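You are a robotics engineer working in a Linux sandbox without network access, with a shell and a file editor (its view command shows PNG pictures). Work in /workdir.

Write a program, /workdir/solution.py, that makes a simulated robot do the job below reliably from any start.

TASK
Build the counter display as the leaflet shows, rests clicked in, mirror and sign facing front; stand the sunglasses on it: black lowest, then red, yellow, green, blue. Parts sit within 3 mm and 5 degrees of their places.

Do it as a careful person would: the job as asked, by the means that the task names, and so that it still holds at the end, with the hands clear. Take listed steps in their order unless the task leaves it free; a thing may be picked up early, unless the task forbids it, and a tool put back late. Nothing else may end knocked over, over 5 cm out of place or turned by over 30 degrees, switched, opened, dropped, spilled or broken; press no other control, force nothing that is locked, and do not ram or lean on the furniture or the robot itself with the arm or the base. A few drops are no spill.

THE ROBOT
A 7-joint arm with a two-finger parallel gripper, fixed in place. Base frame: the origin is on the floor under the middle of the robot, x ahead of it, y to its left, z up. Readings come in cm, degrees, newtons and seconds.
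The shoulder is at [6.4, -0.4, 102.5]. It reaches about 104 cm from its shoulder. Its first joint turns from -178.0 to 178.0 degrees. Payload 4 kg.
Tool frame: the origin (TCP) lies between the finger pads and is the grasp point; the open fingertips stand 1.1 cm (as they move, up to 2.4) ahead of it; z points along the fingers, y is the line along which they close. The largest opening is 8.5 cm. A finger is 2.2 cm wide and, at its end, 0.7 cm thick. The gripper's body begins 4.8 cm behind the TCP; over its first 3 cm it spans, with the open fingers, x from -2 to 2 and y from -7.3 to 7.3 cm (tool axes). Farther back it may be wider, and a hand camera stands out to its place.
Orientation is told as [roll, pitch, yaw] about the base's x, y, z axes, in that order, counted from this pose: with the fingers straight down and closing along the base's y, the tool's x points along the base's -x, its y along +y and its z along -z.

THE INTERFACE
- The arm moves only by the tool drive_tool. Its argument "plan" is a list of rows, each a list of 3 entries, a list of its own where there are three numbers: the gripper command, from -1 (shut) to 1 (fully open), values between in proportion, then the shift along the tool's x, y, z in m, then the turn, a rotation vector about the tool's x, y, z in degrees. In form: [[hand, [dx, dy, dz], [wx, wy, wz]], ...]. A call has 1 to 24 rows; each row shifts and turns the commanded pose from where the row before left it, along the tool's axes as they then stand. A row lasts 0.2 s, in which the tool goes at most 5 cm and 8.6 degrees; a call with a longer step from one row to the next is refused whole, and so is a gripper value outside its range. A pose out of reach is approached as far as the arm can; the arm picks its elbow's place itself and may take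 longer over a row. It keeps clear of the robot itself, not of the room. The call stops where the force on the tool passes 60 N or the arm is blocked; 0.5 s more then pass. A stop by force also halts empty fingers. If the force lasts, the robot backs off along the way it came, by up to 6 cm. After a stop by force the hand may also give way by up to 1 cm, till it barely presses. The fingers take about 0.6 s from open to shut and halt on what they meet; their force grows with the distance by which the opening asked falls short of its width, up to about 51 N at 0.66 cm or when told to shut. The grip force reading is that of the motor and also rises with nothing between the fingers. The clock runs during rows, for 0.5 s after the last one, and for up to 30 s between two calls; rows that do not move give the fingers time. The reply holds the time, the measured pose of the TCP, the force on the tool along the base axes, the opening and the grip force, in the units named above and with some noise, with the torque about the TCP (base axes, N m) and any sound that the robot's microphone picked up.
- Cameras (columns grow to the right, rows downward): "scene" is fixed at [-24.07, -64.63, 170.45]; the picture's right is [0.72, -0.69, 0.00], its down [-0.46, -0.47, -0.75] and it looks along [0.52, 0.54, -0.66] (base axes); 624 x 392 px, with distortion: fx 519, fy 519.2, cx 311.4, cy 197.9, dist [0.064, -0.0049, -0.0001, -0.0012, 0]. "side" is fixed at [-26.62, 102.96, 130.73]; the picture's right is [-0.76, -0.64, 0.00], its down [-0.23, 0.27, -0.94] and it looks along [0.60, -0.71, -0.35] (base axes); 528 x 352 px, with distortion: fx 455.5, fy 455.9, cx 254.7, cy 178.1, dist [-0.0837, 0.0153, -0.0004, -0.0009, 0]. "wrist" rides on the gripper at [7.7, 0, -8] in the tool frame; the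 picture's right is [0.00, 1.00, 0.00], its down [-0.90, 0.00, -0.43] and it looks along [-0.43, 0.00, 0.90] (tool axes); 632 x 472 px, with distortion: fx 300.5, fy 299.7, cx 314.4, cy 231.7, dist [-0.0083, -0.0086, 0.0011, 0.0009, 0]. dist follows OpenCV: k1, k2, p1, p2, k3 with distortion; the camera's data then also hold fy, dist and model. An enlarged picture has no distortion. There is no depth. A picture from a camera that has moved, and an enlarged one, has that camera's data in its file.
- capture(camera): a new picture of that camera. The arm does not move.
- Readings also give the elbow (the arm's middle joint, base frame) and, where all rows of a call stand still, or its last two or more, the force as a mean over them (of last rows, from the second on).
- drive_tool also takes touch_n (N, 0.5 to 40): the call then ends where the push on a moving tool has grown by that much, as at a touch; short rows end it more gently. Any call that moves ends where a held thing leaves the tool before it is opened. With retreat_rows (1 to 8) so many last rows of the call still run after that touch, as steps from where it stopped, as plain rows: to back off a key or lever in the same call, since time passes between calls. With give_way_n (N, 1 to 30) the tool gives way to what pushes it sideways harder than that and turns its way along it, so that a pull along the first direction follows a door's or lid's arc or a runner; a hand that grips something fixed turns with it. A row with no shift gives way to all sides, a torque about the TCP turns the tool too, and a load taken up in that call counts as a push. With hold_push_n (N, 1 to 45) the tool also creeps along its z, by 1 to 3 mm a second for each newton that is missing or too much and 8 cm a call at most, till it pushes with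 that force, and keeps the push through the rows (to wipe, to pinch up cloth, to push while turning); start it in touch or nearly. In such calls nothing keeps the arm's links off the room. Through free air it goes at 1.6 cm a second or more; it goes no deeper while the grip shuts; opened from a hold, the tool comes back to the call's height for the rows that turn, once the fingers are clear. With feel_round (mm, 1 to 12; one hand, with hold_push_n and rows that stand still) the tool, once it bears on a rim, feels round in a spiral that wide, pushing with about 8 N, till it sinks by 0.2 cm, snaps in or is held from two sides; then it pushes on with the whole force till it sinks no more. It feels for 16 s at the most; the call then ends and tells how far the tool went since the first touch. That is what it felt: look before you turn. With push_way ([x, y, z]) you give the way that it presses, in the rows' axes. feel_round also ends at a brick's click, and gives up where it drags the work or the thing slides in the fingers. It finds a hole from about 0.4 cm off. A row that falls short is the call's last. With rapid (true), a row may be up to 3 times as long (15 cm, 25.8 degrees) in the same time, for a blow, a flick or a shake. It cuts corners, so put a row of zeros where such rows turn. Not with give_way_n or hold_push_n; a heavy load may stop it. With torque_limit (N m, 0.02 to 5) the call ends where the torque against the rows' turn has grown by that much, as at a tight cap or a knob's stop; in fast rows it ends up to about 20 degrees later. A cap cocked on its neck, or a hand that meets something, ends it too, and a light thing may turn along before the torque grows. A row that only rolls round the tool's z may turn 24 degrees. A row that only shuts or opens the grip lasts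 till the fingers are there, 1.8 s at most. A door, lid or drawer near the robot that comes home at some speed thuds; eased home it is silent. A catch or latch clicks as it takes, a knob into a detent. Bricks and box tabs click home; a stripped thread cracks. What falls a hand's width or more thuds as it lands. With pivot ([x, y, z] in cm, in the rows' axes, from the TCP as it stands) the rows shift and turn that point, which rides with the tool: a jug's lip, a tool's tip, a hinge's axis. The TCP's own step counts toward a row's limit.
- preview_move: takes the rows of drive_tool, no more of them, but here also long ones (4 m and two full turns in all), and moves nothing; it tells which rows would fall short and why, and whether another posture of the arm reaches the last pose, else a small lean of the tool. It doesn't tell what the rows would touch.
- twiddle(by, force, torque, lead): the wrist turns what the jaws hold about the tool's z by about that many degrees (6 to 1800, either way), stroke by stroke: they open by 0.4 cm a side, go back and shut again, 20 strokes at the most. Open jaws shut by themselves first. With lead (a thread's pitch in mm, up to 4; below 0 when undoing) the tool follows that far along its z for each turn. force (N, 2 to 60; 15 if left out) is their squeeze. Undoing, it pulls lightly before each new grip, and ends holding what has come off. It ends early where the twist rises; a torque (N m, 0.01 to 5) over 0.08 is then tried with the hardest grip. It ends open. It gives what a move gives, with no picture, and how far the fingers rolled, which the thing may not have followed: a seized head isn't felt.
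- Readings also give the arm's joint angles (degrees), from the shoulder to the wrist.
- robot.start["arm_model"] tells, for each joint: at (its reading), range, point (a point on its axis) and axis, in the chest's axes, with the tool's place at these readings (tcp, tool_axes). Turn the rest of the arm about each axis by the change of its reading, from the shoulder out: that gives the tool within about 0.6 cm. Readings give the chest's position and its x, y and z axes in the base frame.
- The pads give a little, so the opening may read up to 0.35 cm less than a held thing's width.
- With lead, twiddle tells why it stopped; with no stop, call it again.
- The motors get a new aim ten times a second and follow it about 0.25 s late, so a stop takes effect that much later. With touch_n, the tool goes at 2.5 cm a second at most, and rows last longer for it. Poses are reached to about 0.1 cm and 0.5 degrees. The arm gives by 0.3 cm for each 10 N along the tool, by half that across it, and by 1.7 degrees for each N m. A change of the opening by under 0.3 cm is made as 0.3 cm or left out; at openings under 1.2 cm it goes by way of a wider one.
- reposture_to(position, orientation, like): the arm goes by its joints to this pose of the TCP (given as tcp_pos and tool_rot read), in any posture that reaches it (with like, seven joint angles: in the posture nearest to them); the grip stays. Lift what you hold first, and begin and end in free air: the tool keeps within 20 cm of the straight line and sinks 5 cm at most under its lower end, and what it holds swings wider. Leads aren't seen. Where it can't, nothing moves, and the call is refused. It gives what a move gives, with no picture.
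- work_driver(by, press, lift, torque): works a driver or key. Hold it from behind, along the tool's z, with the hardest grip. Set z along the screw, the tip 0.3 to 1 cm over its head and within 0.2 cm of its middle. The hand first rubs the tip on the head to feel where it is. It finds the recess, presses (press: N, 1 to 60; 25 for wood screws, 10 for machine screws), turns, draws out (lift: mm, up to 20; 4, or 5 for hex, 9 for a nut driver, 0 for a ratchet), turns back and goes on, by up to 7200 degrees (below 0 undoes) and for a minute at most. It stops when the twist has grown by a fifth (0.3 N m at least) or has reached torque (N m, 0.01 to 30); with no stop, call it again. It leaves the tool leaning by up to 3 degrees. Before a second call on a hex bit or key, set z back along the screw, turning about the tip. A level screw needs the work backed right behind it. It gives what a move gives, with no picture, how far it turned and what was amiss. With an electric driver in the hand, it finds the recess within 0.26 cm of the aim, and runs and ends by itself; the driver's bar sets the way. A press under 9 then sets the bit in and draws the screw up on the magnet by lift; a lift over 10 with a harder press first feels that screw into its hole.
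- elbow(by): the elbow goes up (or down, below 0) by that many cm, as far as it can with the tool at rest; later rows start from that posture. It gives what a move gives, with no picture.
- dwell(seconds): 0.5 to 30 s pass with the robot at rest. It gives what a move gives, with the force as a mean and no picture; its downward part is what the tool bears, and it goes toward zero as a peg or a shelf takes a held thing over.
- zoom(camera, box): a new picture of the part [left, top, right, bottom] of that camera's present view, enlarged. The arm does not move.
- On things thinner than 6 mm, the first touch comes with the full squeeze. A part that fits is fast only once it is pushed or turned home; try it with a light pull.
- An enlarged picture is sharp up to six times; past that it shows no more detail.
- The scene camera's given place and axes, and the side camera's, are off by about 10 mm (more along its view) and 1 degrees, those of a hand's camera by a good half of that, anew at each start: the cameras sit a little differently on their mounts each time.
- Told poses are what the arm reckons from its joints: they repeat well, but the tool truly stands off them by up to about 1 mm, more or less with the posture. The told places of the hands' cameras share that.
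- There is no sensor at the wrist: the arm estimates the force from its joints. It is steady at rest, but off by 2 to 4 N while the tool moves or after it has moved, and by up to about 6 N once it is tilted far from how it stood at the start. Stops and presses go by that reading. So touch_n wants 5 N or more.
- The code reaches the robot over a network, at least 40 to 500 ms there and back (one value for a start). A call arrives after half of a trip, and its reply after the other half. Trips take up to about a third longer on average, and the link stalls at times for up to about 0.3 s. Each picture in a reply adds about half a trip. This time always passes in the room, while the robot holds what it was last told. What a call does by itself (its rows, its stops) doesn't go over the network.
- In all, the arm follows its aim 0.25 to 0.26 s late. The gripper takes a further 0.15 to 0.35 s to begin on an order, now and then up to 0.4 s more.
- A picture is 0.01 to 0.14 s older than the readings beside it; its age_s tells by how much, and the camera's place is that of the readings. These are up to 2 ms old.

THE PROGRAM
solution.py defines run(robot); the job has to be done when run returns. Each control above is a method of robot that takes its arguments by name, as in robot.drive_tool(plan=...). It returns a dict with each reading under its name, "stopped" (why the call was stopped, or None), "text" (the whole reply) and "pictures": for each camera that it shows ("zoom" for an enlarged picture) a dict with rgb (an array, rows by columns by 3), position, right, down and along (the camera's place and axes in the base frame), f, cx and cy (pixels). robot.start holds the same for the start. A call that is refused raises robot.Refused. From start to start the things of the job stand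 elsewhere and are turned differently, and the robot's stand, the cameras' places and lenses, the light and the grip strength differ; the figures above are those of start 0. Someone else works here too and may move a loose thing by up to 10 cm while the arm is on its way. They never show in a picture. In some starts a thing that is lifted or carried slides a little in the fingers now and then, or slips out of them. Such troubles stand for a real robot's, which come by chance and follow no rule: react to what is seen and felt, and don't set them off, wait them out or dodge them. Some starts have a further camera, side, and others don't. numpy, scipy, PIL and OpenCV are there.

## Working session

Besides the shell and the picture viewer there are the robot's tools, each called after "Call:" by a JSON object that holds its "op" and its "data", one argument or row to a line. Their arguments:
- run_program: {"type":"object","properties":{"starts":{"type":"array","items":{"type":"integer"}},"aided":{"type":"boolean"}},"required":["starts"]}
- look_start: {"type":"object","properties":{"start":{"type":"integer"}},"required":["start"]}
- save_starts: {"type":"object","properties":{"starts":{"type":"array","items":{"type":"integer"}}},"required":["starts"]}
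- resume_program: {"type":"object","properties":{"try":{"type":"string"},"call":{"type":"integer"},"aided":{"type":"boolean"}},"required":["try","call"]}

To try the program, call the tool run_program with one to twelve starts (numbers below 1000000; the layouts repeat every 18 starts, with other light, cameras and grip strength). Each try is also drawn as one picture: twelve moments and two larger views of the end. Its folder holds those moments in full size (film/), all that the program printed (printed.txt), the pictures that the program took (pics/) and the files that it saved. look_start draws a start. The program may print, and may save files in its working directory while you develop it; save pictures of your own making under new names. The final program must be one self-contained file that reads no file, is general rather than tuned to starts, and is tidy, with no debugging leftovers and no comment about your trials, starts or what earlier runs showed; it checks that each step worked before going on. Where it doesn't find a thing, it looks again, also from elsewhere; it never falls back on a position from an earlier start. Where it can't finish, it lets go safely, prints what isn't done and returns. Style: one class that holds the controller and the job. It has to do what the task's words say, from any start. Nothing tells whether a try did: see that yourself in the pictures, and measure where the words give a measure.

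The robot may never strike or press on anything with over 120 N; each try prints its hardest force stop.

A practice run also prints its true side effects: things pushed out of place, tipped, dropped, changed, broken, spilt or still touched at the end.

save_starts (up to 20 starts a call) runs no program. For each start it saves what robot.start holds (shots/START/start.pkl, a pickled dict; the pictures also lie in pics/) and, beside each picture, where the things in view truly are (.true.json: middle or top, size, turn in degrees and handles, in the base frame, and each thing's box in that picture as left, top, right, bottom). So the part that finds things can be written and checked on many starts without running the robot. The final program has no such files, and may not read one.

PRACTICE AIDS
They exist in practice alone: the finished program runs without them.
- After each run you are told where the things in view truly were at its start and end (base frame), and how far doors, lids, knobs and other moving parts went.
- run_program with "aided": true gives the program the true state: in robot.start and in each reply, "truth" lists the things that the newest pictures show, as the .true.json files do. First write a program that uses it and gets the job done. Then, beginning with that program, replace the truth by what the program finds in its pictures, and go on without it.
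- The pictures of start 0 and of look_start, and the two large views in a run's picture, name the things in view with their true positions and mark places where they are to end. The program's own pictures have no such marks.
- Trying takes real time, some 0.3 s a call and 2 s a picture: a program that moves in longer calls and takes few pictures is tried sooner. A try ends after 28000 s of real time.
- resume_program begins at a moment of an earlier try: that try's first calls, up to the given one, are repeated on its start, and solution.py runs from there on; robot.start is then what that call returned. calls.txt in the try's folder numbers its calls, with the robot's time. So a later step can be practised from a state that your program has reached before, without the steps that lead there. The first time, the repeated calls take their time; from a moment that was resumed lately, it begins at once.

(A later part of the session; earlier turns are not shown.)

```bash
cd /workdir && ls runs/011_start0 && cat runs/011_start0/printed.txt | cut -c1-260 | head -80
```

```text
calls.txt
end.pkl
film
film.png
g0.pkl
g1.pkl
gl0.pkl
gl1.pkl
gl2.pkl
m0.pkl
m1.pkl
mir0.pkl
n0.pkl
n1.pkl
n2.pkl
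n3.pkl
pics
printed.txt
sc.pkl
solution.py
at [64.2, 31.49, 80.41] [12.6, 0.1, -90.1] F [-2.0, -1.9, 12.4] M [-0.04, -0.38, 0.07] w 1.59 1.1 q [25, 55, -14, 69, 24, 49, 44] []
OFF [63.65 31.51 79.51] [64.03, 31.49, 80.4] [12.9, 0.1, -90.1] F [1.3, -1.6, 12.6] M [0.04, -0.26, 0.02] w 1.65 2.1 q [25, 54, -14, 69, 24, 48, 43] []
OFF [63.55 31.52 79.51] [64.02, 31.5, 80.4] [12.9, 0.1, -90.1] F [1.3, -1.5, 12.5] M [0.04, -0.26, 0.02] w 1.65 2.0 q [25, 54, -14, 69, 24, 48, 43] []
grip [64.02, 31.54, 80.74] [13.1, 0.3, -90.1] F [-0.1, -2.3, 15.4] M [0.04, -0.17, -0.12] w 0.0 40.5 q [25, 54, -14, 70, 24, 48, 43] []
up [63.85, 31.55, 80.76] [12.9, 0.3, -90.1] F [1.8, -0.7, 11.4] M [-0.08, -0.03, -0.09] w 0.0 40.4 q [25, 54, -14, 70, 24, 48, 43] []
up [63.78, 31.55, 80.76] [12.8, 0.3, -90.1] F [3.1, 0.4, 7.3] M [-0.04, -0.03, -0.06] w 0.0 40.9 q [25, 54, -14, 70, 24, 48, 43] []
up [63.53, 31.56, 80.74] [12.3, 0.2, -90.0] F [2.7, 0.1, 1.6] M [-0.04, 0.1, 0.16] w 0.0 36.6 q [25, 54, -14, 70, 24, 49, 44] ['stopped in row 4: the held thing left the tool; the commanded pose is now the measured one']
up [63.46, 31.55, 81.04] [12.2, 0.2, -90.0] F [1.7, 0.1, -0.3] M [-0.02, 0.06, 0.0] w 0.0 37.2 q [25, 54, -14, 70, 24, 49, 44] []
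OFF [36.9  3.5 81.5] [37.09, 3.57, 81.27] [0.3, 0.1, -89.9] F [0.6, -0.9, 0.7] M [0.26, -0.01, 0.05] w 0.0 36.9 q [-2, 26, -10, 130, 10, 26, 73] []
OFF [36.71  3.43 81.5 ] [36.87, 3.46, 81.31] [0.3, 0.0, -89.9] F [1.6, 0.3, 0.3] M [0.14, 0.04, 0.06] w 0.0 37.0 q [-2, 25, -10, 130, 10, 25, 73] []
in [36.92, 3.49, 79.53] [0.3, 0.0, -89.9] F [1.8, -0.2, 1.4] M [0.17, 0.2, 0.11] w 0.0 37.0 q [-1, 28, -9, 131, 12, 21, 72] []
rel [36.92, 3.49, 79.53] [0.3, 0.0, -89.9] F [1.8, -0.1, 1.3] M [0.14, 0.2, 0.1] w 1.19 0.0 q [-1, 28, -9, 131, 12, 21, 72] []
grip [64.87, -18.08, 85.45] [0.2, 0.1, -90.0] F [-0.1, 0.1, 0.6] M [0.16, -0.01, 0.09] w 0.29 45.5 q [-20, 51, -7, 62, 6, 66, 104] []
OFF [ 35.  30. 127.] [35.23, 28.89, 126.74] [-0.1, 1.3, -138.8] F [1.0, -0.7, -1.8] M [0.22, -0.14, 0.06] w 0.29 46.2 q [40, 18, -9, 43, 3, 118, -6] ['out of reach, approached as far as the arm can: row 14 (row 14: joint 6 at its end (1 is at the shoulder); sh
OFF [ 55.   10.5 112. ] [55.76, 9.94, 111.67] [1.1, 1.1, -89.0] F [-0.2, 0.9, -0.6] M [0.04, -0.07, 0.02] w 0.29 45.5 q [4, 27, -11, 59, 4, 93, 77] []
OFF [ 63.15  10.5  105.  ] [64.08, 10.22, 104.8] [1.1, 1.1, -89.0] F [1.0, 0.6, -0.1] M [0.02, 0.07, -0.01] w 0.29 46.3 q [5, 40, -10, 48, 6, 90, 78] []
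OFF [ 62.22  10.78 105.  ] [63.09, 10.46, 104.8] [1.1, 1.1, -89.1] F [1.7, -0.4, 0.6] M [0.15, 0.1, 0.04] w 0.29 45.7 q [5, 39, -11, 51, 6, 89, 77] []
OFF [ 62.28  10.82 105.  ] [63.19, 10.55, 104.76] [1.1, 1.1, -89.1] F [1.1, -0.4, 0.0] M [0.17, 0.03, -0.02] w 0.29 45.9 q [5, 39, -11, 51, 6, 89, 77] []
in [63.18, 10.55, 104.44] [0.9, 0.3, -89.2] F [1.4, -0.2, 0.5] M [-0.11, 0.14, 0.07] w 0.29 46.0 q [6, 39, -10, 51, 6, 89, 77] ["stopped in row 7: the force on the tool changed by as much as was asked; the commanded pose now lies on the row's line, as far alon
in [63.17, 10.57, 103.24] [0.9, 0.7, -89.2] F [0.7, 0.3, 2.5] M [-0.18, -0.05, 0.02] w 0.29 46.0 q [5, 39, -11, 53, 6, 87, 77] ["stopped in row 13: the force on the tool changed by as much as was asked; the commanded pose now lies on the row's line, as far alo
rel [63.17, 10.57, 103.25] [0.9, 0.8, -89.2] F [1.2, 0.8, 1.8] M [-0.1, 0.04, 0.01] w 1.48 0.0 q [5, 39, -11, 53, 6, 87, 77] []
OFF [ 62.28  10.82 109.24] [63.04, 10.46, 109.23] [0.9, 0.8, -89.2] F [0.7, 0.0, 0.7] M [0.08, -0.08, 0.05] w 1.48 0.0 q [6, 39, -10, 42, 6, 98, 78] []
OFF [ 50.   0. 112.] [50.83, -0.59, 111.57] [1.0, 0.8, -89.2] F [1.7, 1.0, 0.3] M [-0.02, -0.03, 0.04] w 1.48 0.1 q [-9, 18, -11, 72, 3, 89, 89] []
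OFF [ 53.2 -14.2 104. ] [54.41, -14.62, 103.46] [-3.0, 1.2, -89.1] F [1.3, 0.8, 0.7] M [0.06, 0.0, 0.09] w 2.61 0.0 q [-22, 31, -8, 68, 4, 85, 105] []
OFF [ 53.76 -14.2   85.27] [55.26, -14.24, 84.67] [-3.0, 1.1, -89.1] F [1.1, 0.1, 1.1] M [-0.01, 0.03, 0.09] w 2.61 0.0 q [-21, 42, -8, 85, 6, 57, 103] []
OFF [ 53.41 -14.2   80.29] [55.39, -14.22, 82.04] [-3.4, 0.4, -89.1] F [-5.2, 1.3, 41.1] M [0.05, 0.74, -0.01] w 2.73 6.3 q [-20, 44, -7, 86, 7, 54, 101] []
OFF [ 51.42 -14.18  80.29] [53.67, -14.24, 81.0] [-1.9, 0.5, -88.9] F [1.2, 1.3, 22.8] M [-0.1, -0.28, 0.03] w 2.81 4.3 q [-21, 42, -6, 92, 6, 48, 103] []
OFF [ 51.16 -14.14  80.29] [53.59, -14.22, 80.98] [-1.4, 0.5, -88.9] F [7.0, -0.3, 20.2] M [-0.12, -0.1, 0.11] w 2.87 2.8 q [-21, 42, -7, 92, 6, 47, 103] []
grip [53.55, -14.23, 81.62] [-2.2, 0.7, -89.0] F [0.4, 0.1, 3.4] M [0.0, -0.1, 0.15] w 0.0 40.8 q [-21, 42, -7, 91, 6, 50, 103] ['stopped in row 2: the held thing left the tool; the commanded pose is now the measured one']
OFF [ 53.76 -14.2   85.27] [56.03, -14.38, 86.66] [-2.1, 0.7, -89.0] F [0.4, 0.2, -0.9] M [0.04, -0.07, -0.06] w 0.0 41.1 q [-21, 40, -8, 83, 6, 59, 103] []
OFF [ 51.2 -14.2 108. ] [52.68, -14.66, 109.27] [-2.1, 0.7, -89.0] F [1.2, 0.0, 0.2] M [0.06, 0.14, -0.02] w 0.0 40.9 q [-23, 27, -9, 63, 4, 92, 106] []
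OFF [ 38.91  11.   110.  ] [39.91, 10.28, 111.18] [-2.1, 0.6, -89.0] F [1.5, -0.3, 0.7] M [0.07, 0.04, 0.06] w 0.0 40.9 q [-1, 8, -20, 86, 1, 88, 73] []
OFF [41.33 11.   90.37] [42.96, 10.58, 91.56] [-2.2, 0.7, -89.0] F [0.1, -0.7, 1.3] M [0.15, -0.19, 0.01] w 0.0 40.6 q [1, 22, -18, 107, 7, 54, 69] []
OFF [41.05 11.   86.38] [42.83, 10.64, 87.65] [-2.2, 0.7, -89.0] F [0.5, -0.2, 1.4] M [0.1, -0.18, 0.12] w 0.0 40.9 q [2, 26, -17, 110, 8, 47, 67] []
OFF [39.26 11.36 86.38] [41.01, 10.89, 87.62] [-2.1, 0.7, -89.0] F [2.4, -0.2, 0.4] M [0.13, 0.04, 0.1] w 0.0 41.0 q [3, 24, -18, 114, 8, 46, 66] []
OFF [39.3  11.47 86.38] [41.06, 11.03, 87.61] [-2.2, 0.7, -89.0] F [1.4, -1.5, -0.4] M [0.33, -0.17, 0.06] w 0.0 40.4 q [3, 24, -18, 114, 8, 46, 66] []
in 84.39 [42.8, 10.61, 85.26] [-2.2, 0.7, -89.0] F [0.2, 0.2, 1.8] M [-0.08, -0.13, 0.08] w 0.0 40.7 q [3, 28, -17, 112, 10, 43, 66] []
rel [42.8, 10.61, 85.26] [-2.2, 0.7, -89.0] F [0.1, 0.2, 1.8] M [-0.05, -0.14, 0.09] w 2.2 0.1 q [3, 28, -17, 112, 10, 43, 66] []
OFF [41.37 11.   91.07] [43.05, 10.57, 92.31] [-2.1, 0.7, -89.0] F [0.6, -0.4, -1.7] M [0.13, -0.09, -0.06] w 2.2 0.0 q [1, 21, -19, 106, 7, 55, 69] []
OFF [ 39.37  11.   108.  ] [40.46, 10.39, 109.13] [-2.1, 0.7, -89.0] F [1.0, 0.2, -0.2] M [0.07, -0.02, -0.01] w 2.2 0.1 q [-2, 9, -20, 89, 2, 84, 72] []
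OFF [ 35.2 -14.2 104. ] [36.88, -14.9, 104.7] [-2.1, 0.7, -89.0] F [1.3, 1.8, -0.4] M [-0.25, 0.06, -0.01] w 2.61 0.0 q [-28, 7, -2, 99, 1, 76, 116] []
OFF [ 35.76 -14.2   85.27] [37.98, -14.62, 85.98] [-2.2, 0.7, -89.0] F [0.0, -0.4, 1.5] M [0.13, -0.13, 0.07] w 2.61 0.0 q [-27, 23, -3, 118, 2, 42, 114] []
OFF [ 35.41 -14.2   80.29] [37.96, -14.55, 81.44] [-2.3, 0.7, -89.0] F [1.6, 0.9, 12.9] M [-0.01, 0.26, 0.12] w 2.61 0.7 q [-25, 29, -1, 120, 2, 33, 114] []
OFF [ 32.85 -13.85  80.29] [35.3, -14.21, 80.91] [-2.2, 0.7, -89.0] F [1.7, 1.5, 1.2] M [-0.07, 0.0, 0.23] w 2.61 0.1 q [-27, 28, -1, 125, 2, 30, 115] []
OFF [ 32.96 -13.84  80.29] [35.4, -14.32, 80.93] [-2.1, 0.7, -89.0] F [1.4, 1.7, 1.3] M [-0.23, -0.05, 0.15] w 2.61 0.1 q [-27, 28, -1, 125, 2, 30, 115] []
grip [35.39, -14.31, 80.92] [-2.1, 0.7, -89.0] F [1.5, 1.7, 1.3] M [-0.22, -0.02, 0.14] w 0.0 40.5 q [-27, 28, -1, 125, 2, 30, 115] []
OFF [ 35.76 -14.2   85.27] [38.05, -14.61, 85.97] [-2.1, 0.7, -89.0] F [-0.7, 0.6, 0.0] M [-0.06, -0.41, -0.06] w 0.0 40.6 q [-26, 23, -2, 118, 2, 42, 114] []
OFF [ 33.2 -14.2 108. ] [34.74, -14.92, 108.63] [-2.1, 0.7, -89.0] F [0.4, 1.0, -0.6] M [-0.01, -0.13, -0.02] w 0.0 40.2 q [-29, 4, -2, 96, 0, 83, 118] []
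OFF [ 35.  30. 127.] [35.15, 27.76, 127.76] [2.6, -0.3, -49.9] F [0.4, -0.7, -0.1] M [0.22, -0.09, -0.11] w 0.0 41.1 q [39, 16, -8, 44, 3, 118, 85] ['out of reach, approached as far as the arm can: row 13 (row 13: joint 6 at its end (1 is at the shoulder); sho
OFF [ 35.  30. 127.] [35.12, 27.74, 127.86] [0.4, 2.7, -140.0] F [0.9, 0.1, 0.4] M [-0.05, 0.08, 0.07] w 0.0 41.0 q [46, 16, 4, 44, -1, 118, -2] []
OFF [ 35.  30. 127.] [35.17, 27.71, 127.83] [-0.3, -2.7, 40.1] F [0.2, 1.0, 0.6] M [-0.01, -0.22, -0.03] w 0.0 40.7 q [36, 17, -15, 43, 6, 118, 173] []
OFF [ 43.71  11.   110.  ] [44.56, 9.16, 110.66] [-1.7, 1.6, -89.9] F [0.6, 0.6, 1.2] M [0.01, -0.01, 0.15] w 0.0 41.1 q [21, 12, 12, 82, -4, 88, 81] []
OFF [46.13 11.   93.17] [47.64, 9.72, 93.98] [-1.7, 1.6, -89.9] F [1.7, -0.5, 0.6] M [0.21, 0.07, 0.07] w 0.0 41.4 q [20, 23, 12, 98, -8, 61, 85] []
OFF [45.85 11.   89.18] [47.62, 9.83, 89.99] [-1.7, 1.7, -89.9] F [1.0, 0.4, 2.3] M [0.0, 0.0, -0.04] w 0.0 41.1 q [20, 26, 11, 102, -9, 54, 86] []
OFF [44.07 12.17 89.18] [45.78, 10.98, 90.04] [-1.6, 1.6, -89.9] F [3.0, -1.5, 0.9] M [0.36, 0.21, 0.03] w 0.0 40.8 q [22, 24, 11, 105, -8, 53, 84] []
in 87.19 [47.48, 9.89, 87.64] [-1.7, 1.6, -89.9] F [0.4, 0.6, 0.5] M [-0.04, -0.14, 0.08] w 0.0 41.4 q [20, 28, 12, 104, -10, 50, 87] []
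rel [47.51, 9.91, 87.73] [-1.6, 1.6, -89.9] F [0.7, 0.1, 2.9] M [-0.01, -0.32, -0.01] w 2.2 0.5 q [20, 28, 12, 104, -10, 50, 87] []
OFF [46.17 11.   93.87] [47.69, 9.76, 94.64] [-1.7, 1.6, -89.9] F [0.7, 0.1, -0.8] M [0.01, 0.05, 0.12] w 2.2 0.1 q [20, 23, 12, 98, -8, 62, 85] []
OFF [ 44.17  11.   108.  ] [45.09, 9.33, 108.69] [-1.6, 1.6, -89.9] F [1.4, -0.5, 0.2] M [0.08, 0.09, 0.03] w 2.2 0.0 q [21, 13, 12, 84, -5, 84, 81] []
OFF [ 59.2 -14.2 104. ] [60.3, -15.76, 104.55] [-1.6, 1.6, -89.9] F [-0.1, 1.1, -0.1] M [-0.02, -0.22, 0.06] w 2.61 0.1 q [-9, 39, 18, 52, -12, 93, 113] []
OFF [ 59.76 -14.2   85.27] [61.65, -15.21, 85.91] [-1.6, 1.6, -89.9] F [0.3, -0.7, 0.6] M [0.25, -0.05, -0.11] w 2.61 0.1 q [-7, 48, 18, 71, -15, 66, 116] []
OFF [ 59.41 -14.2   80.29] [61.66, -15.17, 81.94] [-1.7, 1.8, -89.9] F [-3.2, 1.1, 19.5] M [0.04, 0.21, 0.12] w 2.64 3.4 q [-8, 50, 16, 72, -16, 62, 116] []
OFF [ 57.15 -13.23  80.29] [59.16, -14.11, 80.81] [-1.6, 1.6, -89.9] F [0.6, 0.4, 1.0] M [0.0, -0.09, 0.22] w 2.61 0.0 q [-7, 48, 16, 80, -15, 56, 117] []
OFF [ 57.4  -13.32  80.29] [59.45, -14.21, 80.85] [-1.6, 1.6, -89.9] F [-0.4, 0.6, 1.0] M [-0.02, -0.18, 0.16] w 2.61 0.0 q [-7, 48, 16, 79, -15, 56, 117] []
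grip [59.45, -14.2, 80.85] [-1.6, 1.6, -89.9] F [-0.4, 0.6, 1.0] M [-0.01, -0.18, 0.17] w 0.0 41.4 q [-7, 48, 16, 79, -15, 56, 117] []
OFF [ 59.76 -14.2   85.27] [61.65, -15.28, 85.9] [-1.6, 1.6, -89.9] F [-0.2, 0.3, 0.3] M [-0.05, -0.14, -0.03] w 0.0 41.0 q [-7, 48, 18, 70, -15, 66, 116] []
OFF [ 57.2 -14.2 108. ] [58.11, -15.86, 108.54] [-1.6, 1.6, -89.9] F [0.8, 0.8, 1.1] M [0.07, -0.11, 0.04] w 0.0 40.6 q [-10, 35, 19, 51, -12, 97, 114] []
OFF [ 48.51  11.   110.  ] [49.31, 9.31, 110.86] [-1.6, 1.6, -89.9] F [1.0, -0.9, 0.6] M [0.24, 0.03, -0.04] w 0.0 40.8 q [20, 19, 14, 73, -6, 91, 84] []
OFF [50.93 11.   95.97] [52.3, 9.65, 96.84] [-1.7, 1.6, -89.9] F [-0.3, -1.2, 1.6] M [0.26, -0.18, 0.17] w 0.0 41.4 q [20, 27, 14, 86, -9, 69, 87] []
OFF [50.65 11.   91.98] [52.24, 9.74, 92.9] [-1.7, 1.6, -89.9] F [0.6, -0.1, 2.6] M [0.08, -0.1, 0.14] w 0.0 40.6 q [19, 29, 13, 90, -9, 63, 87] []
OFF [49.05 12.26 91.98] [50.6, 11.0, 92.92] [-1.6, 1.6, -89.9] F [0.9, 0.5, 1.2] M [-0.06, 0.02, 0.0] w 0.0 40.7 q [21, 28, 13, 93, -9, 61, 85] []
in 89.99 [52.17, 9.96, 90.66] [-1.3, 1.6, -89.9] F [-0.7, 1.3, 3.8] M [-0.17, -0.33, 0.06] w 0.0 41.3 q [19, 31, 12, 93, -10, 59, 87] []
rel [52.06, 9.91, 90.67] [-1.5, 1.6, -89.9] F [-3.8, 0.6, 3.5] M [-0.07, -0.16, 0.06] w 2.15 0.0 q [19, 31, 12, 93, -10, 59, 87] []
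OFF [50.97 11.   96.67] [52.4, 9.72, 97.59] [-1.5, 1.6, -89.8] F [1.5, 1.1, -0.7] M [0.04, 0.26, 0.04] w 2.2 0.0 q [20, 27, 14, 86, -9, 70, 86] []
OFF [ 48.97  11.   108.  ] [49.91, 9.37, 108.84] [-1.5, 1.6, -89.8] F [1.1, -0.7, 0.1] M [0.14, 0.07, 0.02] w 2.2 0.1 q [20, 20, 14, 75, -6, 87, 84] []
OFF [ 41.2 -14.2 104. ] [42.34, -15.68, 103.74] [-1.5, 1.6, -89.8] F [0.4, 0.1, 1.4] M [0.08, -0.07, 0.01] w 2.61 0.0 q [-6, 15, 24, 92, -7, 77, 121] []
OFF [ 41.76 -14.2   85.27] [43.65, -15.19, 85.06] [-1.7, 1.6, -89.9] F [0.6, 0.5, 0.2] M [0.07, -0.11, 0.09] w 2.61 0.0 q [-9, 30, 20, 109, -15, 46, 127] []
OFF [ 41.41 -14.2   80.29] [43.74, -15.11, 81.47] [-2.1, 1.6, -90.0] F [-1.6, 1.7, 31.5] M [0.22, 0.61, 0.03] w 2.67 3.7 q [-9, 34, 19, 110, -17, 41, 129] []
OFF [ 39.07 -13.29  80.29] [41.04, -14.77, 81.13] [-2.1, 1.1, -89.9] F [-5.6, -8.0, 29.5] M [0.02, 0.62, 0.15] w 2.75 6.3 q [-9, 32, 19, 116, -17, 37, 130] []
OFF [ 39.44 -12.72  80.29] [41.57, -13.57, 80.02] [-1.7, 1.6, -89.9] F [-0.2, -0.3, 0.0] M [0.02, -0.17, 0.13] w 2.61 0.1 q [-9, 34, 18, 116, -18, 35, 130] []
```

```bash
cd /workdir && cat solution.py && cat lib1.py && cat fitlib.py
```

```text
import numpy as np, pickle
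from scipy.spatial.transform import Rotation as Rot
R0=np.diag([-1.,1,-1])
def rpy(r,p,y): return Rot.from_euler('xyz',[r,p,y],degrees=True).as_matrix()@R0
def rot(a,d): return Rot.from_euler(a,d,degrees=True).as_matrix()
def tool(yaw,phi=0,th=0): return rot('y',-phi)@rot('x',th)@rot('z',yaw)@R0
def gw(w): return max(-1,w/8.5*2-1)
STD=('t','tcp_pos','tool_rot','force','moment','width','grip_force','joint angles','elbow','chest position','chest axes',"joints allow a turn about the tool's z of",'mean force')
class X:
    def __init__(s,robot):
        s.r=robot; s.last=robot.start; s.g=gw(s.last['width']); s.p,s.R=s.pose()
    def pose(s): return np.array(s.last['tcp_pos'],float), rpy(*s.last['tool_rot'])
    def show(s,tag):
        r=s.last; print(tag,r['tcp_pos'],r['tool_rot'],'F',r['force'],'M',r['moment'],'w',r['width'],r['grip_force'],'q',[round(a) for a in r['joint angles']],[l for l in r['text'].split('\n') if l.split(':')[0] not in STD])
    def go(s,p,R=None,w=None,step=4.0,hold=1,tag=None,**kw):
        if w is not None: s.g=gw(w)
        p=np.array(p,float); p0,Ra=s.p,s.R
        if R is None: R=Ra
        rv=Rot.from_matrix(Ra.T@R).as_rotvec()
        n=int(max(1,np.ceil(np.linalg.norm(p-p0)/step),np.ceil(np.degrees(np.linalg.norm(rv))/8)))
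        rows=[]; Rc=Ra
        for i in range(n):
            rows.append([s.g,list(Rc.T@(p-p0)/n/100),list(np.degrees(rv)/n)])
            Rc=Rc@Rot.from_rotvec(rv/n).as_matrix()
        rows+= [[s.g,[0,0,0],[0,0,0]]]*hold
        s.p,s.R=p,R
        for i in range(0,len(rows),24):
            s.last=s.r.drive_tool(plan=rows[i:i+24],**kw)
            if s.last['stopped']:
                d=p-p0; s.p=p0+d*((s.pose()[0]-p0)@d)/max(d@d,1e-9); tag=tag or 'STOP'; break
        if np.linalg.norm(s.pose()[0]-s.p)>.25 and not tag: tag='OFF %s'%np.round(s.p,2)
        if tag: s.show(tag)
        return s.last
    def fine(s,p,R=None,**kw):
        s.go(p,R,**kw)
        for i in range(2):
            e=np.array(p)-s.pose()[0]
            if np.linalg.norm(e[:2])<.07: break
            s.go(s.p+e*[1,1,0])
    def by(s,d,**kw): return s.go(s.p+np.array(d,float),**kw)
    def grip(s,w,tag=None): s.go(s.p,w=w,hold=1,tag=tag)
    def keep(s,name,rep):
        rep['tool']=s.pose(); pickle.dump(rep,open(name+'.pkl','wb'))
    def cap(s,name,cam='wrist'):
        r=s.r.capture(camera=cam); s.keep(name,r); return r
    def zoom(s,name,box,cam='wrist'):
        r=s.r.zoom(camera=cam,box=box); s.keep(name,r); return r
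    def zoomat(s,name,P,half):
        p,R=s.pose(); C=R@np.array([[0,1,0],[-0.903,0,-0.43],[-0.43,0,0.903]]).T; c=p+R@np.array([7.7,0,-8])
        q=C.T@(np.array(P,float)-c); u=314.4+300.5*q[0]/q[2]; v=231.7+300.5*q[1]/q[2]; h=300.5*half/q[2]
        return s.zoom(name,[int(max(0,u-h)),int(max(0,v-h*.747)),int(min(632,u+h)),int(min(472,v+h*.747))])
    def fixzoom(s,name,cam,P,half):
        p=CAMS[cam]; d=np.array(P)-p[0]; z=d@p[3]
        u=p[5]+p[4]*(d@p[1])/z; v=p[6]+p[4]*(d@p[2])/z; h=p[4]*half/z; W,H=p[7:]
        return s.zoom(name,[int(max(0,u-h)),int(max(0,v-h*H/W)),int(min(W,u+h)),int(min(H,v+h*H/W))],cam)
CAMS={'scene':(np.array([-24.07,-64.63,170.45]),[0.7198,-0.6942,0.0],[-0.4577,-0.4746,-0.7519],[0.5219,0.5412,-0.6593],519,311.4,197.9,624,392),
 'side':(np.array([-26.62,102.96,130.73]),[-0.7643,-0.6449,0.0],[-0.2279,0.2701,-0.9355],[0.6033,-0.715,-0.3534],455.5,254.7,178.1,528,352)}
def present(x,name,views,dz,half):
    c=CAMS['side'][0]; P=np.array([35.,30,127]); d=P-c; az=np.degrees(np.arctan2(d[1],d[0]))
    for i,a in enumerate(views):
        x.go(P,tool(az+a),hold=3); x.fixzoom('%s%d'%(name,i),'side',P-[0,0,dz],half)
def run(robot):
    x=X(robot)
    x.go([50,7.5,110],tool(-90))
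    # sign
    phi=12; R=tool(-90,phi); u=-R[:,2]; piv=np.array([64.8,35.5-4,75.4]); T=piv+4.2*u
    x.go([55,31.5,104],R,w=1.6); x.go(T+6*u); x.zoomat('n0',[64.8,42,76],4)
    x.fine(T,step=1.5,tag='at'); x.grip(0,'grip')
    for i in range(4): x.go(x.p+.3*u,step=.1,tag='up')
    x.go(x.p+4*u,step=1.5); x.cap('n1'); x.zoomat('n2',[64.8,42,76],4)
    x.go([55,31.5,104]); R=tool(-90); x.go([36.9,3.5,104],R); x.fine([36.9,3.5,76.5+4.6+.4],step=3); x.cap('n3')
    x.by([0,0,-1.8],step=.15,touch_n=8,tag='in')
    x.grip(1.2,'rel'); x.by([0,0,10]); x.go([45,3.5,108])
    # mirror
    x.go([60,-18,104],w=2); x.go([64.9,-18,92]); x.fine([64.9,-18,85.5],step=1.5); x.grip(0,'grip'); x.by([0,0,4],step=1); x.cap('m0');  x.go([55,-18,112])
    present(x,'mir',[-90],5,16)
    x.go([55,10.5,112],R); x.fine([63.15,10.5,94+10.5+.5],step=3); x.cap('m1')
    x.by([0,0,-1.5],step=.15,touch_n=8,tag='in');x.by([0,0,-3],step=.15,touch_n=8,tag='in')
    x.grip(1.5,'rel'); x.by([0,0,6]); x.go([50,0,112])
    # glasses
    for k,xs in enumerate([53.2,35.2,59.2,41.2]):
        R=tool(-90,-4); u=-R[:,2]; foot=np.array([xs-.17,-17.7+3.5,74.9]); T=foot+5.4*u
        x.go([xs,-14.2,104],R,w=2.6); x.go(T+5*u)
        if k==0: x.cap('g0')
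        x.fine(T,step=1.5); x.grip(0,'grip'); x.go(T+5*u,step=1.5)
        if k==0: x.cap('g1')
        x.go([xs-2,-14.2,108])
        if k==1: present(x,'gl',[0,-90,-270],3,11)
        d=np.array([40.6+4.8*k+.1-xs,25.2,79+2.8*k-74.9])
        x.go([T[0]+d[0]-2,11,110],R); x.go(T+d+6*u); x.fine(T+d+2*u,step=1.5)
        x.go(T+d-.3*u,step=.2,touch_n=6,tag='in %.2f'%(T+d)[2]); x.grip(2.2,'rel'); x.go(x.p+7*u,step=1.5); x.go([x.p[0]-2,11,108])
    x.go([48,7.5,112]); x.cap('end')
    x.fixzoom('sc','scene',[50,7.5,86],24)
import numpy as np, pickle
from scipy.spatial.transform import Rotation as Rot
R0=np.diag([-1.,1,-1])
def rpy(r,p,y): return Rot.from_euler('xyz',[r,p,y],degrees=True).as_matrix()@R0
def rot(a,d): return Rot.from_euler(a,d,degrees=True).as_matrix()
def tool(yaw,phi=0,th=0): return rot('y',-phi)@rot('x',th)@rot('z',yaw)@R0
def gw(w): return max(-1,w/8.5*2-1)
STD=('t','tcp_pos','tool_rot','force','moment','width','grip_force','joint angles','elbow','chest position','chest axes',"joints allow a turn about the tool's z of",'mean force')
class X:
    def __init__(s,robot):
        s.r=robot; s.last=robot.start; s.g=gw(s.last['width']); s.p,s.R=s.pose()
    def pose(s): return np.array(s.last['tcp_pos'],float), rpy(*s.last['tool_rot'])
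    def show(s,tag):
        r=s.last; print(tag,r['tcp_pos'],r['tool_rot'],'F',r['force'],'M',r['moment'],'w',r['width'],r['grip_force'],'q',[round(a) for a in r['joint angles']],[l for l in r['text'].split('\n') if l.split(':')[0] not in STD])
    def go(s,p,R=None,w=None,step=4.0,hold=1,tag=None,**kw):
        if w is not None: s.g=gw(w)
        p=np.array(p,float); p0,Ra=s.p,s.R
        if R is None: R=Ra
        rv=Rot.from_matrix(Ra.T@R).as_rotvec()
        n=int(max(1,np.ceil(np.linalg.norm(p-p0)/step),np.ceil(np.degrees(np.linalg.norm(rv))/8)))
        rows=[]; Rc=Ra
        for i in range(n):
            rows.append([s.g,list(Rc.T@(p-p0)/n/100),list(np.degrees(rv)/n)])
            Rc=Rc@Rot.from_rotvec(rv/n).as_matrix()
        rows+= [[s.g,[0,0,0],[0,0,0]]]*hold
        s.p,s.R=p,R
        for i in range(0,len(rows),24):
            s.last=s.r.drive_tool(plan=rows[i:i+24],**kw)
            if s.last['stopped']:
                d=p-p0; s.p=p0+d*((s.pose()[0]-p0)@d)/max(d@d,1e-9); tag=tag or 'STOP'; break
        if np.linalg.norm(s.pose()[0]-s.p)>.25 and not tag: tag='OFF %s'%np.round(s.p,2)
        if tag: s.show(tag)
        return s.last
    def fine(s,p,R=None,**kw):
        s.go(p,R,**kw)
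        for i in range(2):
            e=np.array(p)-s.pose()[0]
            if np.linalg.norm(e[:2])<.07: break
            s.go(s.p+e*[1,1,0])
    def by(s,d,**kw): return s.go(s.p+np.array(d,float),**kw)
    def grip(s,w,tag=None): s.go(s.p,w=w,hold=1,tag=tag)
    def keep(s,name,rep):
        rep['tool']=s.pose(); pickle.dump(rep,open(name+'.pkl','wb'))
    def cap(s,name,cam='wrist'):
        r=s.r.capture(camera=cam); s.keep(name,r); return r
    def zoom(s,name,box,cam='wrist'):
        r=s.r.zoom(camera=cam,box=box); s.keep(name,r); return r
    def zoomat(s,name,P,half):
        p,R=s.pose(); C=R@np.array([[0,1,0],[-0.903,0,-0.43],[-0.43,0,0.903]]).T; c=p+R@np.array([7.7,0,-8])
        q=C.T@(np.array(P,float)-c); u=314.4+300.5*q[0]/q[2]; v=231.7+300.5*q[1]/q[2]; h=300.5*half/q[2]
        return s.zoom(name,[int(max(0,u-h)),int(max(0,v-h*.747)),int(min(632,u+h)),int(min(472,v+h*.747))])
    def fixzoom(s,name,cam,P,half):
        p=CAMS[cam]; d=np.array(P)-p[0]; z=d@p[3]
        u=p[5]+p[4]*(d@p[1])/z; v=p[6]+p[4]*(d@p[2])/z; h=p[4]*half/z; W,H=p[7:]
        return s.zoom(name,[int(max(0,u-h)),int(max(0,v-h*H/W)),int(min(W,u+h)),int(min(H,v+h*H/W))],cam)
CAMS={'scene':(np.array([-24.07,-64.63,170.45]),[0.7198,-0.6942,0.0],[-0.4577,-0.4746,-0.7519],[0.5219,0.5412,-0.6593],519,311.4,197.9,624,392),
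 'side':(np.array([-26.62,102.96,130.73]),[-0.7643,-0.6449,0.0],[-0.2279,0.2701,-0.9355],[0.6033,-0.715,-0.3534],455.5,254.7,178.1,528,352)}
"""offline: parametric edge fitting to learn the parts' dimensions"""
import pickle,numpy as np,cv2
from scipy.spatial.transform import Rotation as Rot
np.set_printoptions(precision=3,suppress=True,linewidth=160)
def view(p):
    rgb=p['rgb']; f=p['f']
    if 'dist' in p:
        K=np.array([[f,0,p['cx']],[0,p['fy'],p['cy']],[0,0,1]]); K2=K.copy(); K2[1,1]=f
        rgb=cv2.undistort(rgb,K,np.array(p['dist'],float),None,K2)
    C=np.array([p['right'],p['down'],p['along']]).T; u,_,vt=np.linalg.svd(C); C=u@vt
    im=cv2.GaussianBlur(np.log(rgb.astype(np.float32)+25),(0,0),0.8)
    return dict(rgb=rgb,im=im,C=C,c=np.array(p['position'],float),f=f,pp=np.array([p['cx'],p['cy']]),zoom='dist' not in p)
def loadv(f): return view(list(pickle.load(open(f,'rb'))['pictures'].values())[0])
def cam(v,m):
    return v['C']@Rot.from_rotvec(np.radians(m[3:6])).as_matrix(), v['c']+v['C']@m[:3]
def proj(v,m,P):
    C,c=cam(v,m); q=(P-c)@C
    return q[...,:2]/q[...,2:]*v['f']*(1+(m[6] if len(m)>6 else 0))+v['pp'],q[...,2]
def loop(pts):
    return [(pts[i],pts[(i+1)%len(pts)]) for i in range(len(pts))]
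def rect(x0,x1,y0,y1,z): return loop([(x0,y0,z),(x1,y0,z),(x1,y1,z),(x0,y1,z)])
def boxe(x0,x1,y0,y1,z0,z1):
    return rect(x0,x1,y0,y1,z0)+rect(x0,x1,y0,y1,z1)+[((x,y,z0),(x,y,z1)) for x in(x0,x1) for y in(y0,y1)]
def hidden(c,P,boxes):
    # boxes: list of (R,t,lo,hi)
    h=np.zeros(len(P),bool)
    for R,t,lo,hi in boxes:
        o=(c-t)@R; d=(P-t)@R-o; d=np.where(np.abs(d)<1e-9,1e-9,d)
        a=(np.array(lo)+.02-o)/d; b=(np.array(hi)-.02-o)/d
        t0=np.minimum(a,b).max(1); t1=np.maximum(a,b).min(1)
        h|=(t0<t1)&(t0<1)&(t1>0)
    return h
def match(v,m,E,boxes,reach,sp=8):
    C,c=cam(v,m); uv,z=proj(v,m,E); L=np.linalg.norm(uv[:,1]-uv[:,0],axis=1)
    ok=(z>3).all(1)&(L>10)
    idx=[];ts=[]
    for i in np.nonzero(ok)[0]:
        n=int(min(400,max(1,L[i]/sp))); mg=min(.4,5/L[i]); idx+=[i]*n; ts+=list(mg+(1-2*mg)*(np.arange(n)+.5)/n)
    if not idx: return None
    idx=np.array(idx); ts=np.array(ts)
    P=E[idx,0]+(E[idx,1]-E[idx,0])*ts[:,None]
    p,z=proj(v,m,P); h,w=v['im'].shape[:2]
    k=(p[:,0]>3)&(p[:,0]<w-4)&(p[:,1]>3)&(p[:,1]<h-4)
    k[k]=~hidden(c,P[k],boxes)
    if not k.any(): return None
    idx,ts,p,z=idx[k],ts[k],p[k],z[k]
    t=(uv[idx,1]-uv[idx,0])/L[idx,None]; n=np.c_[-t[:,1],t[:,0]]
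    r=int(max(3,np.ceil(reach*v['f']/np.median(z)))); s=np.arange(-r-1,r+2)
    prof=0
    for a in(-3,-1.5,0,1.5,3):
        g=(p[:,None]+s[None,:,None]*n[:,None]+a*t[:,None]).astype(np.float32)
        prof=prof+cv2.remap(v['im'],g[...,0],g[...,1],cv2.INTER_LINEAR,borderMode=cv2.BORDER_REPLICATE)/5
    G=np.linalg.norm(prof[:,2:]-prof[:,:-2],axis=2)/2
    pk=(G[:,1:-1]>=G[:,2:])&(G[:,1:-1]>G[:,:-2])&(G[:,1:-1]>0.025)
    S=np.where(pk,np.sqrt(G[:,1:-1])*np.exp(-(s[2:-2]/r*1.2)**2),0); j=S.argmax(1); a=np.arange(len(j)); good=S[a,j]>0
    g0,g1,g2=G[a,j],G[a,j+1],G[a,j+2]
    off=s[2:-2][j]+.5*(g0-g2)/np.minimum(g0-2*g1+g2,-1e-9)
    return dict(idx=idx[good],ts=ts[good],n=n[good],q=(p+n*off[:,None])[good],p=p,z=z[good])
def resid(v,m,E,M):
    P=E[M['idx'],0]+(E[M['idx'],1]-E[M['idx'],0])*M['ts'][:,None]
    return ((proj(v,m,P)[0]-M['q'])*M['n']).sum(1)*M['z']/v['f']
def draw(v,m,E,boxes,M=None):
    im=v['rgb'][:,:,::-1].copy()
    A=match(v,m,E,boxes,.05,sp=3)
    if A:
        for p in A['p']: cv2.circle(im,tuple(int(round(a*16)) for a in p),10,(255,0,255),-1,cv2.LINE_AA,4)
    return im
def solve(views,build,par,free,reaches,prior=None,verbose=True):
    """par: dict of floats. build(par)->E,boxes. per view offsets 'v<group>_i' optional"""
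    def mm(p,v): return np.array([p['m%d'%i]+p.get('%s_%d'%(v['g'],i),0) for i in range(6)]+[p.get('mf',0)])
    p0=dict(par)
    for reach in reaches:
        E,B=build(par); Ms=[match(v,mm(par,v),E,B,reach) for v in views]
        def F(p):
            E,_=build(p); return np.concatenate([resid(v,mm(p,v),E,M) for v,M in zip(views,Ms) if M is not None])
        r=F(par); J=np.array([(F({**par,k:par[k]+1e-4})-r)/1e-4 for k in free]).T
        d=np.zeros(len(free)); W=np.array([1/(prior or {}).get(k,1.)**2 for k in free]); x0=np.array([par[k]-p0[k] for k in free])
        for it in range(12):
            e=r+J@d; w=1/(1+(e/(reach*.25))**2)**2/.05**2
            H=J.T@(J*w[:,None])+np.diag(W); d=-np.linalg.solve(H,J.T@(w*r)+W*x0)
        for k,a in zip(free,d): par[k]+=a
        if verbose: print('reach',reach,'n',len(r),'med',np.round(np.median(np.abs(r+J@d)),4))
    sd=np.sqrt(np.diag(np.linalg.inv(H)))
    return par,dict(zip(free,sd)),mm
```

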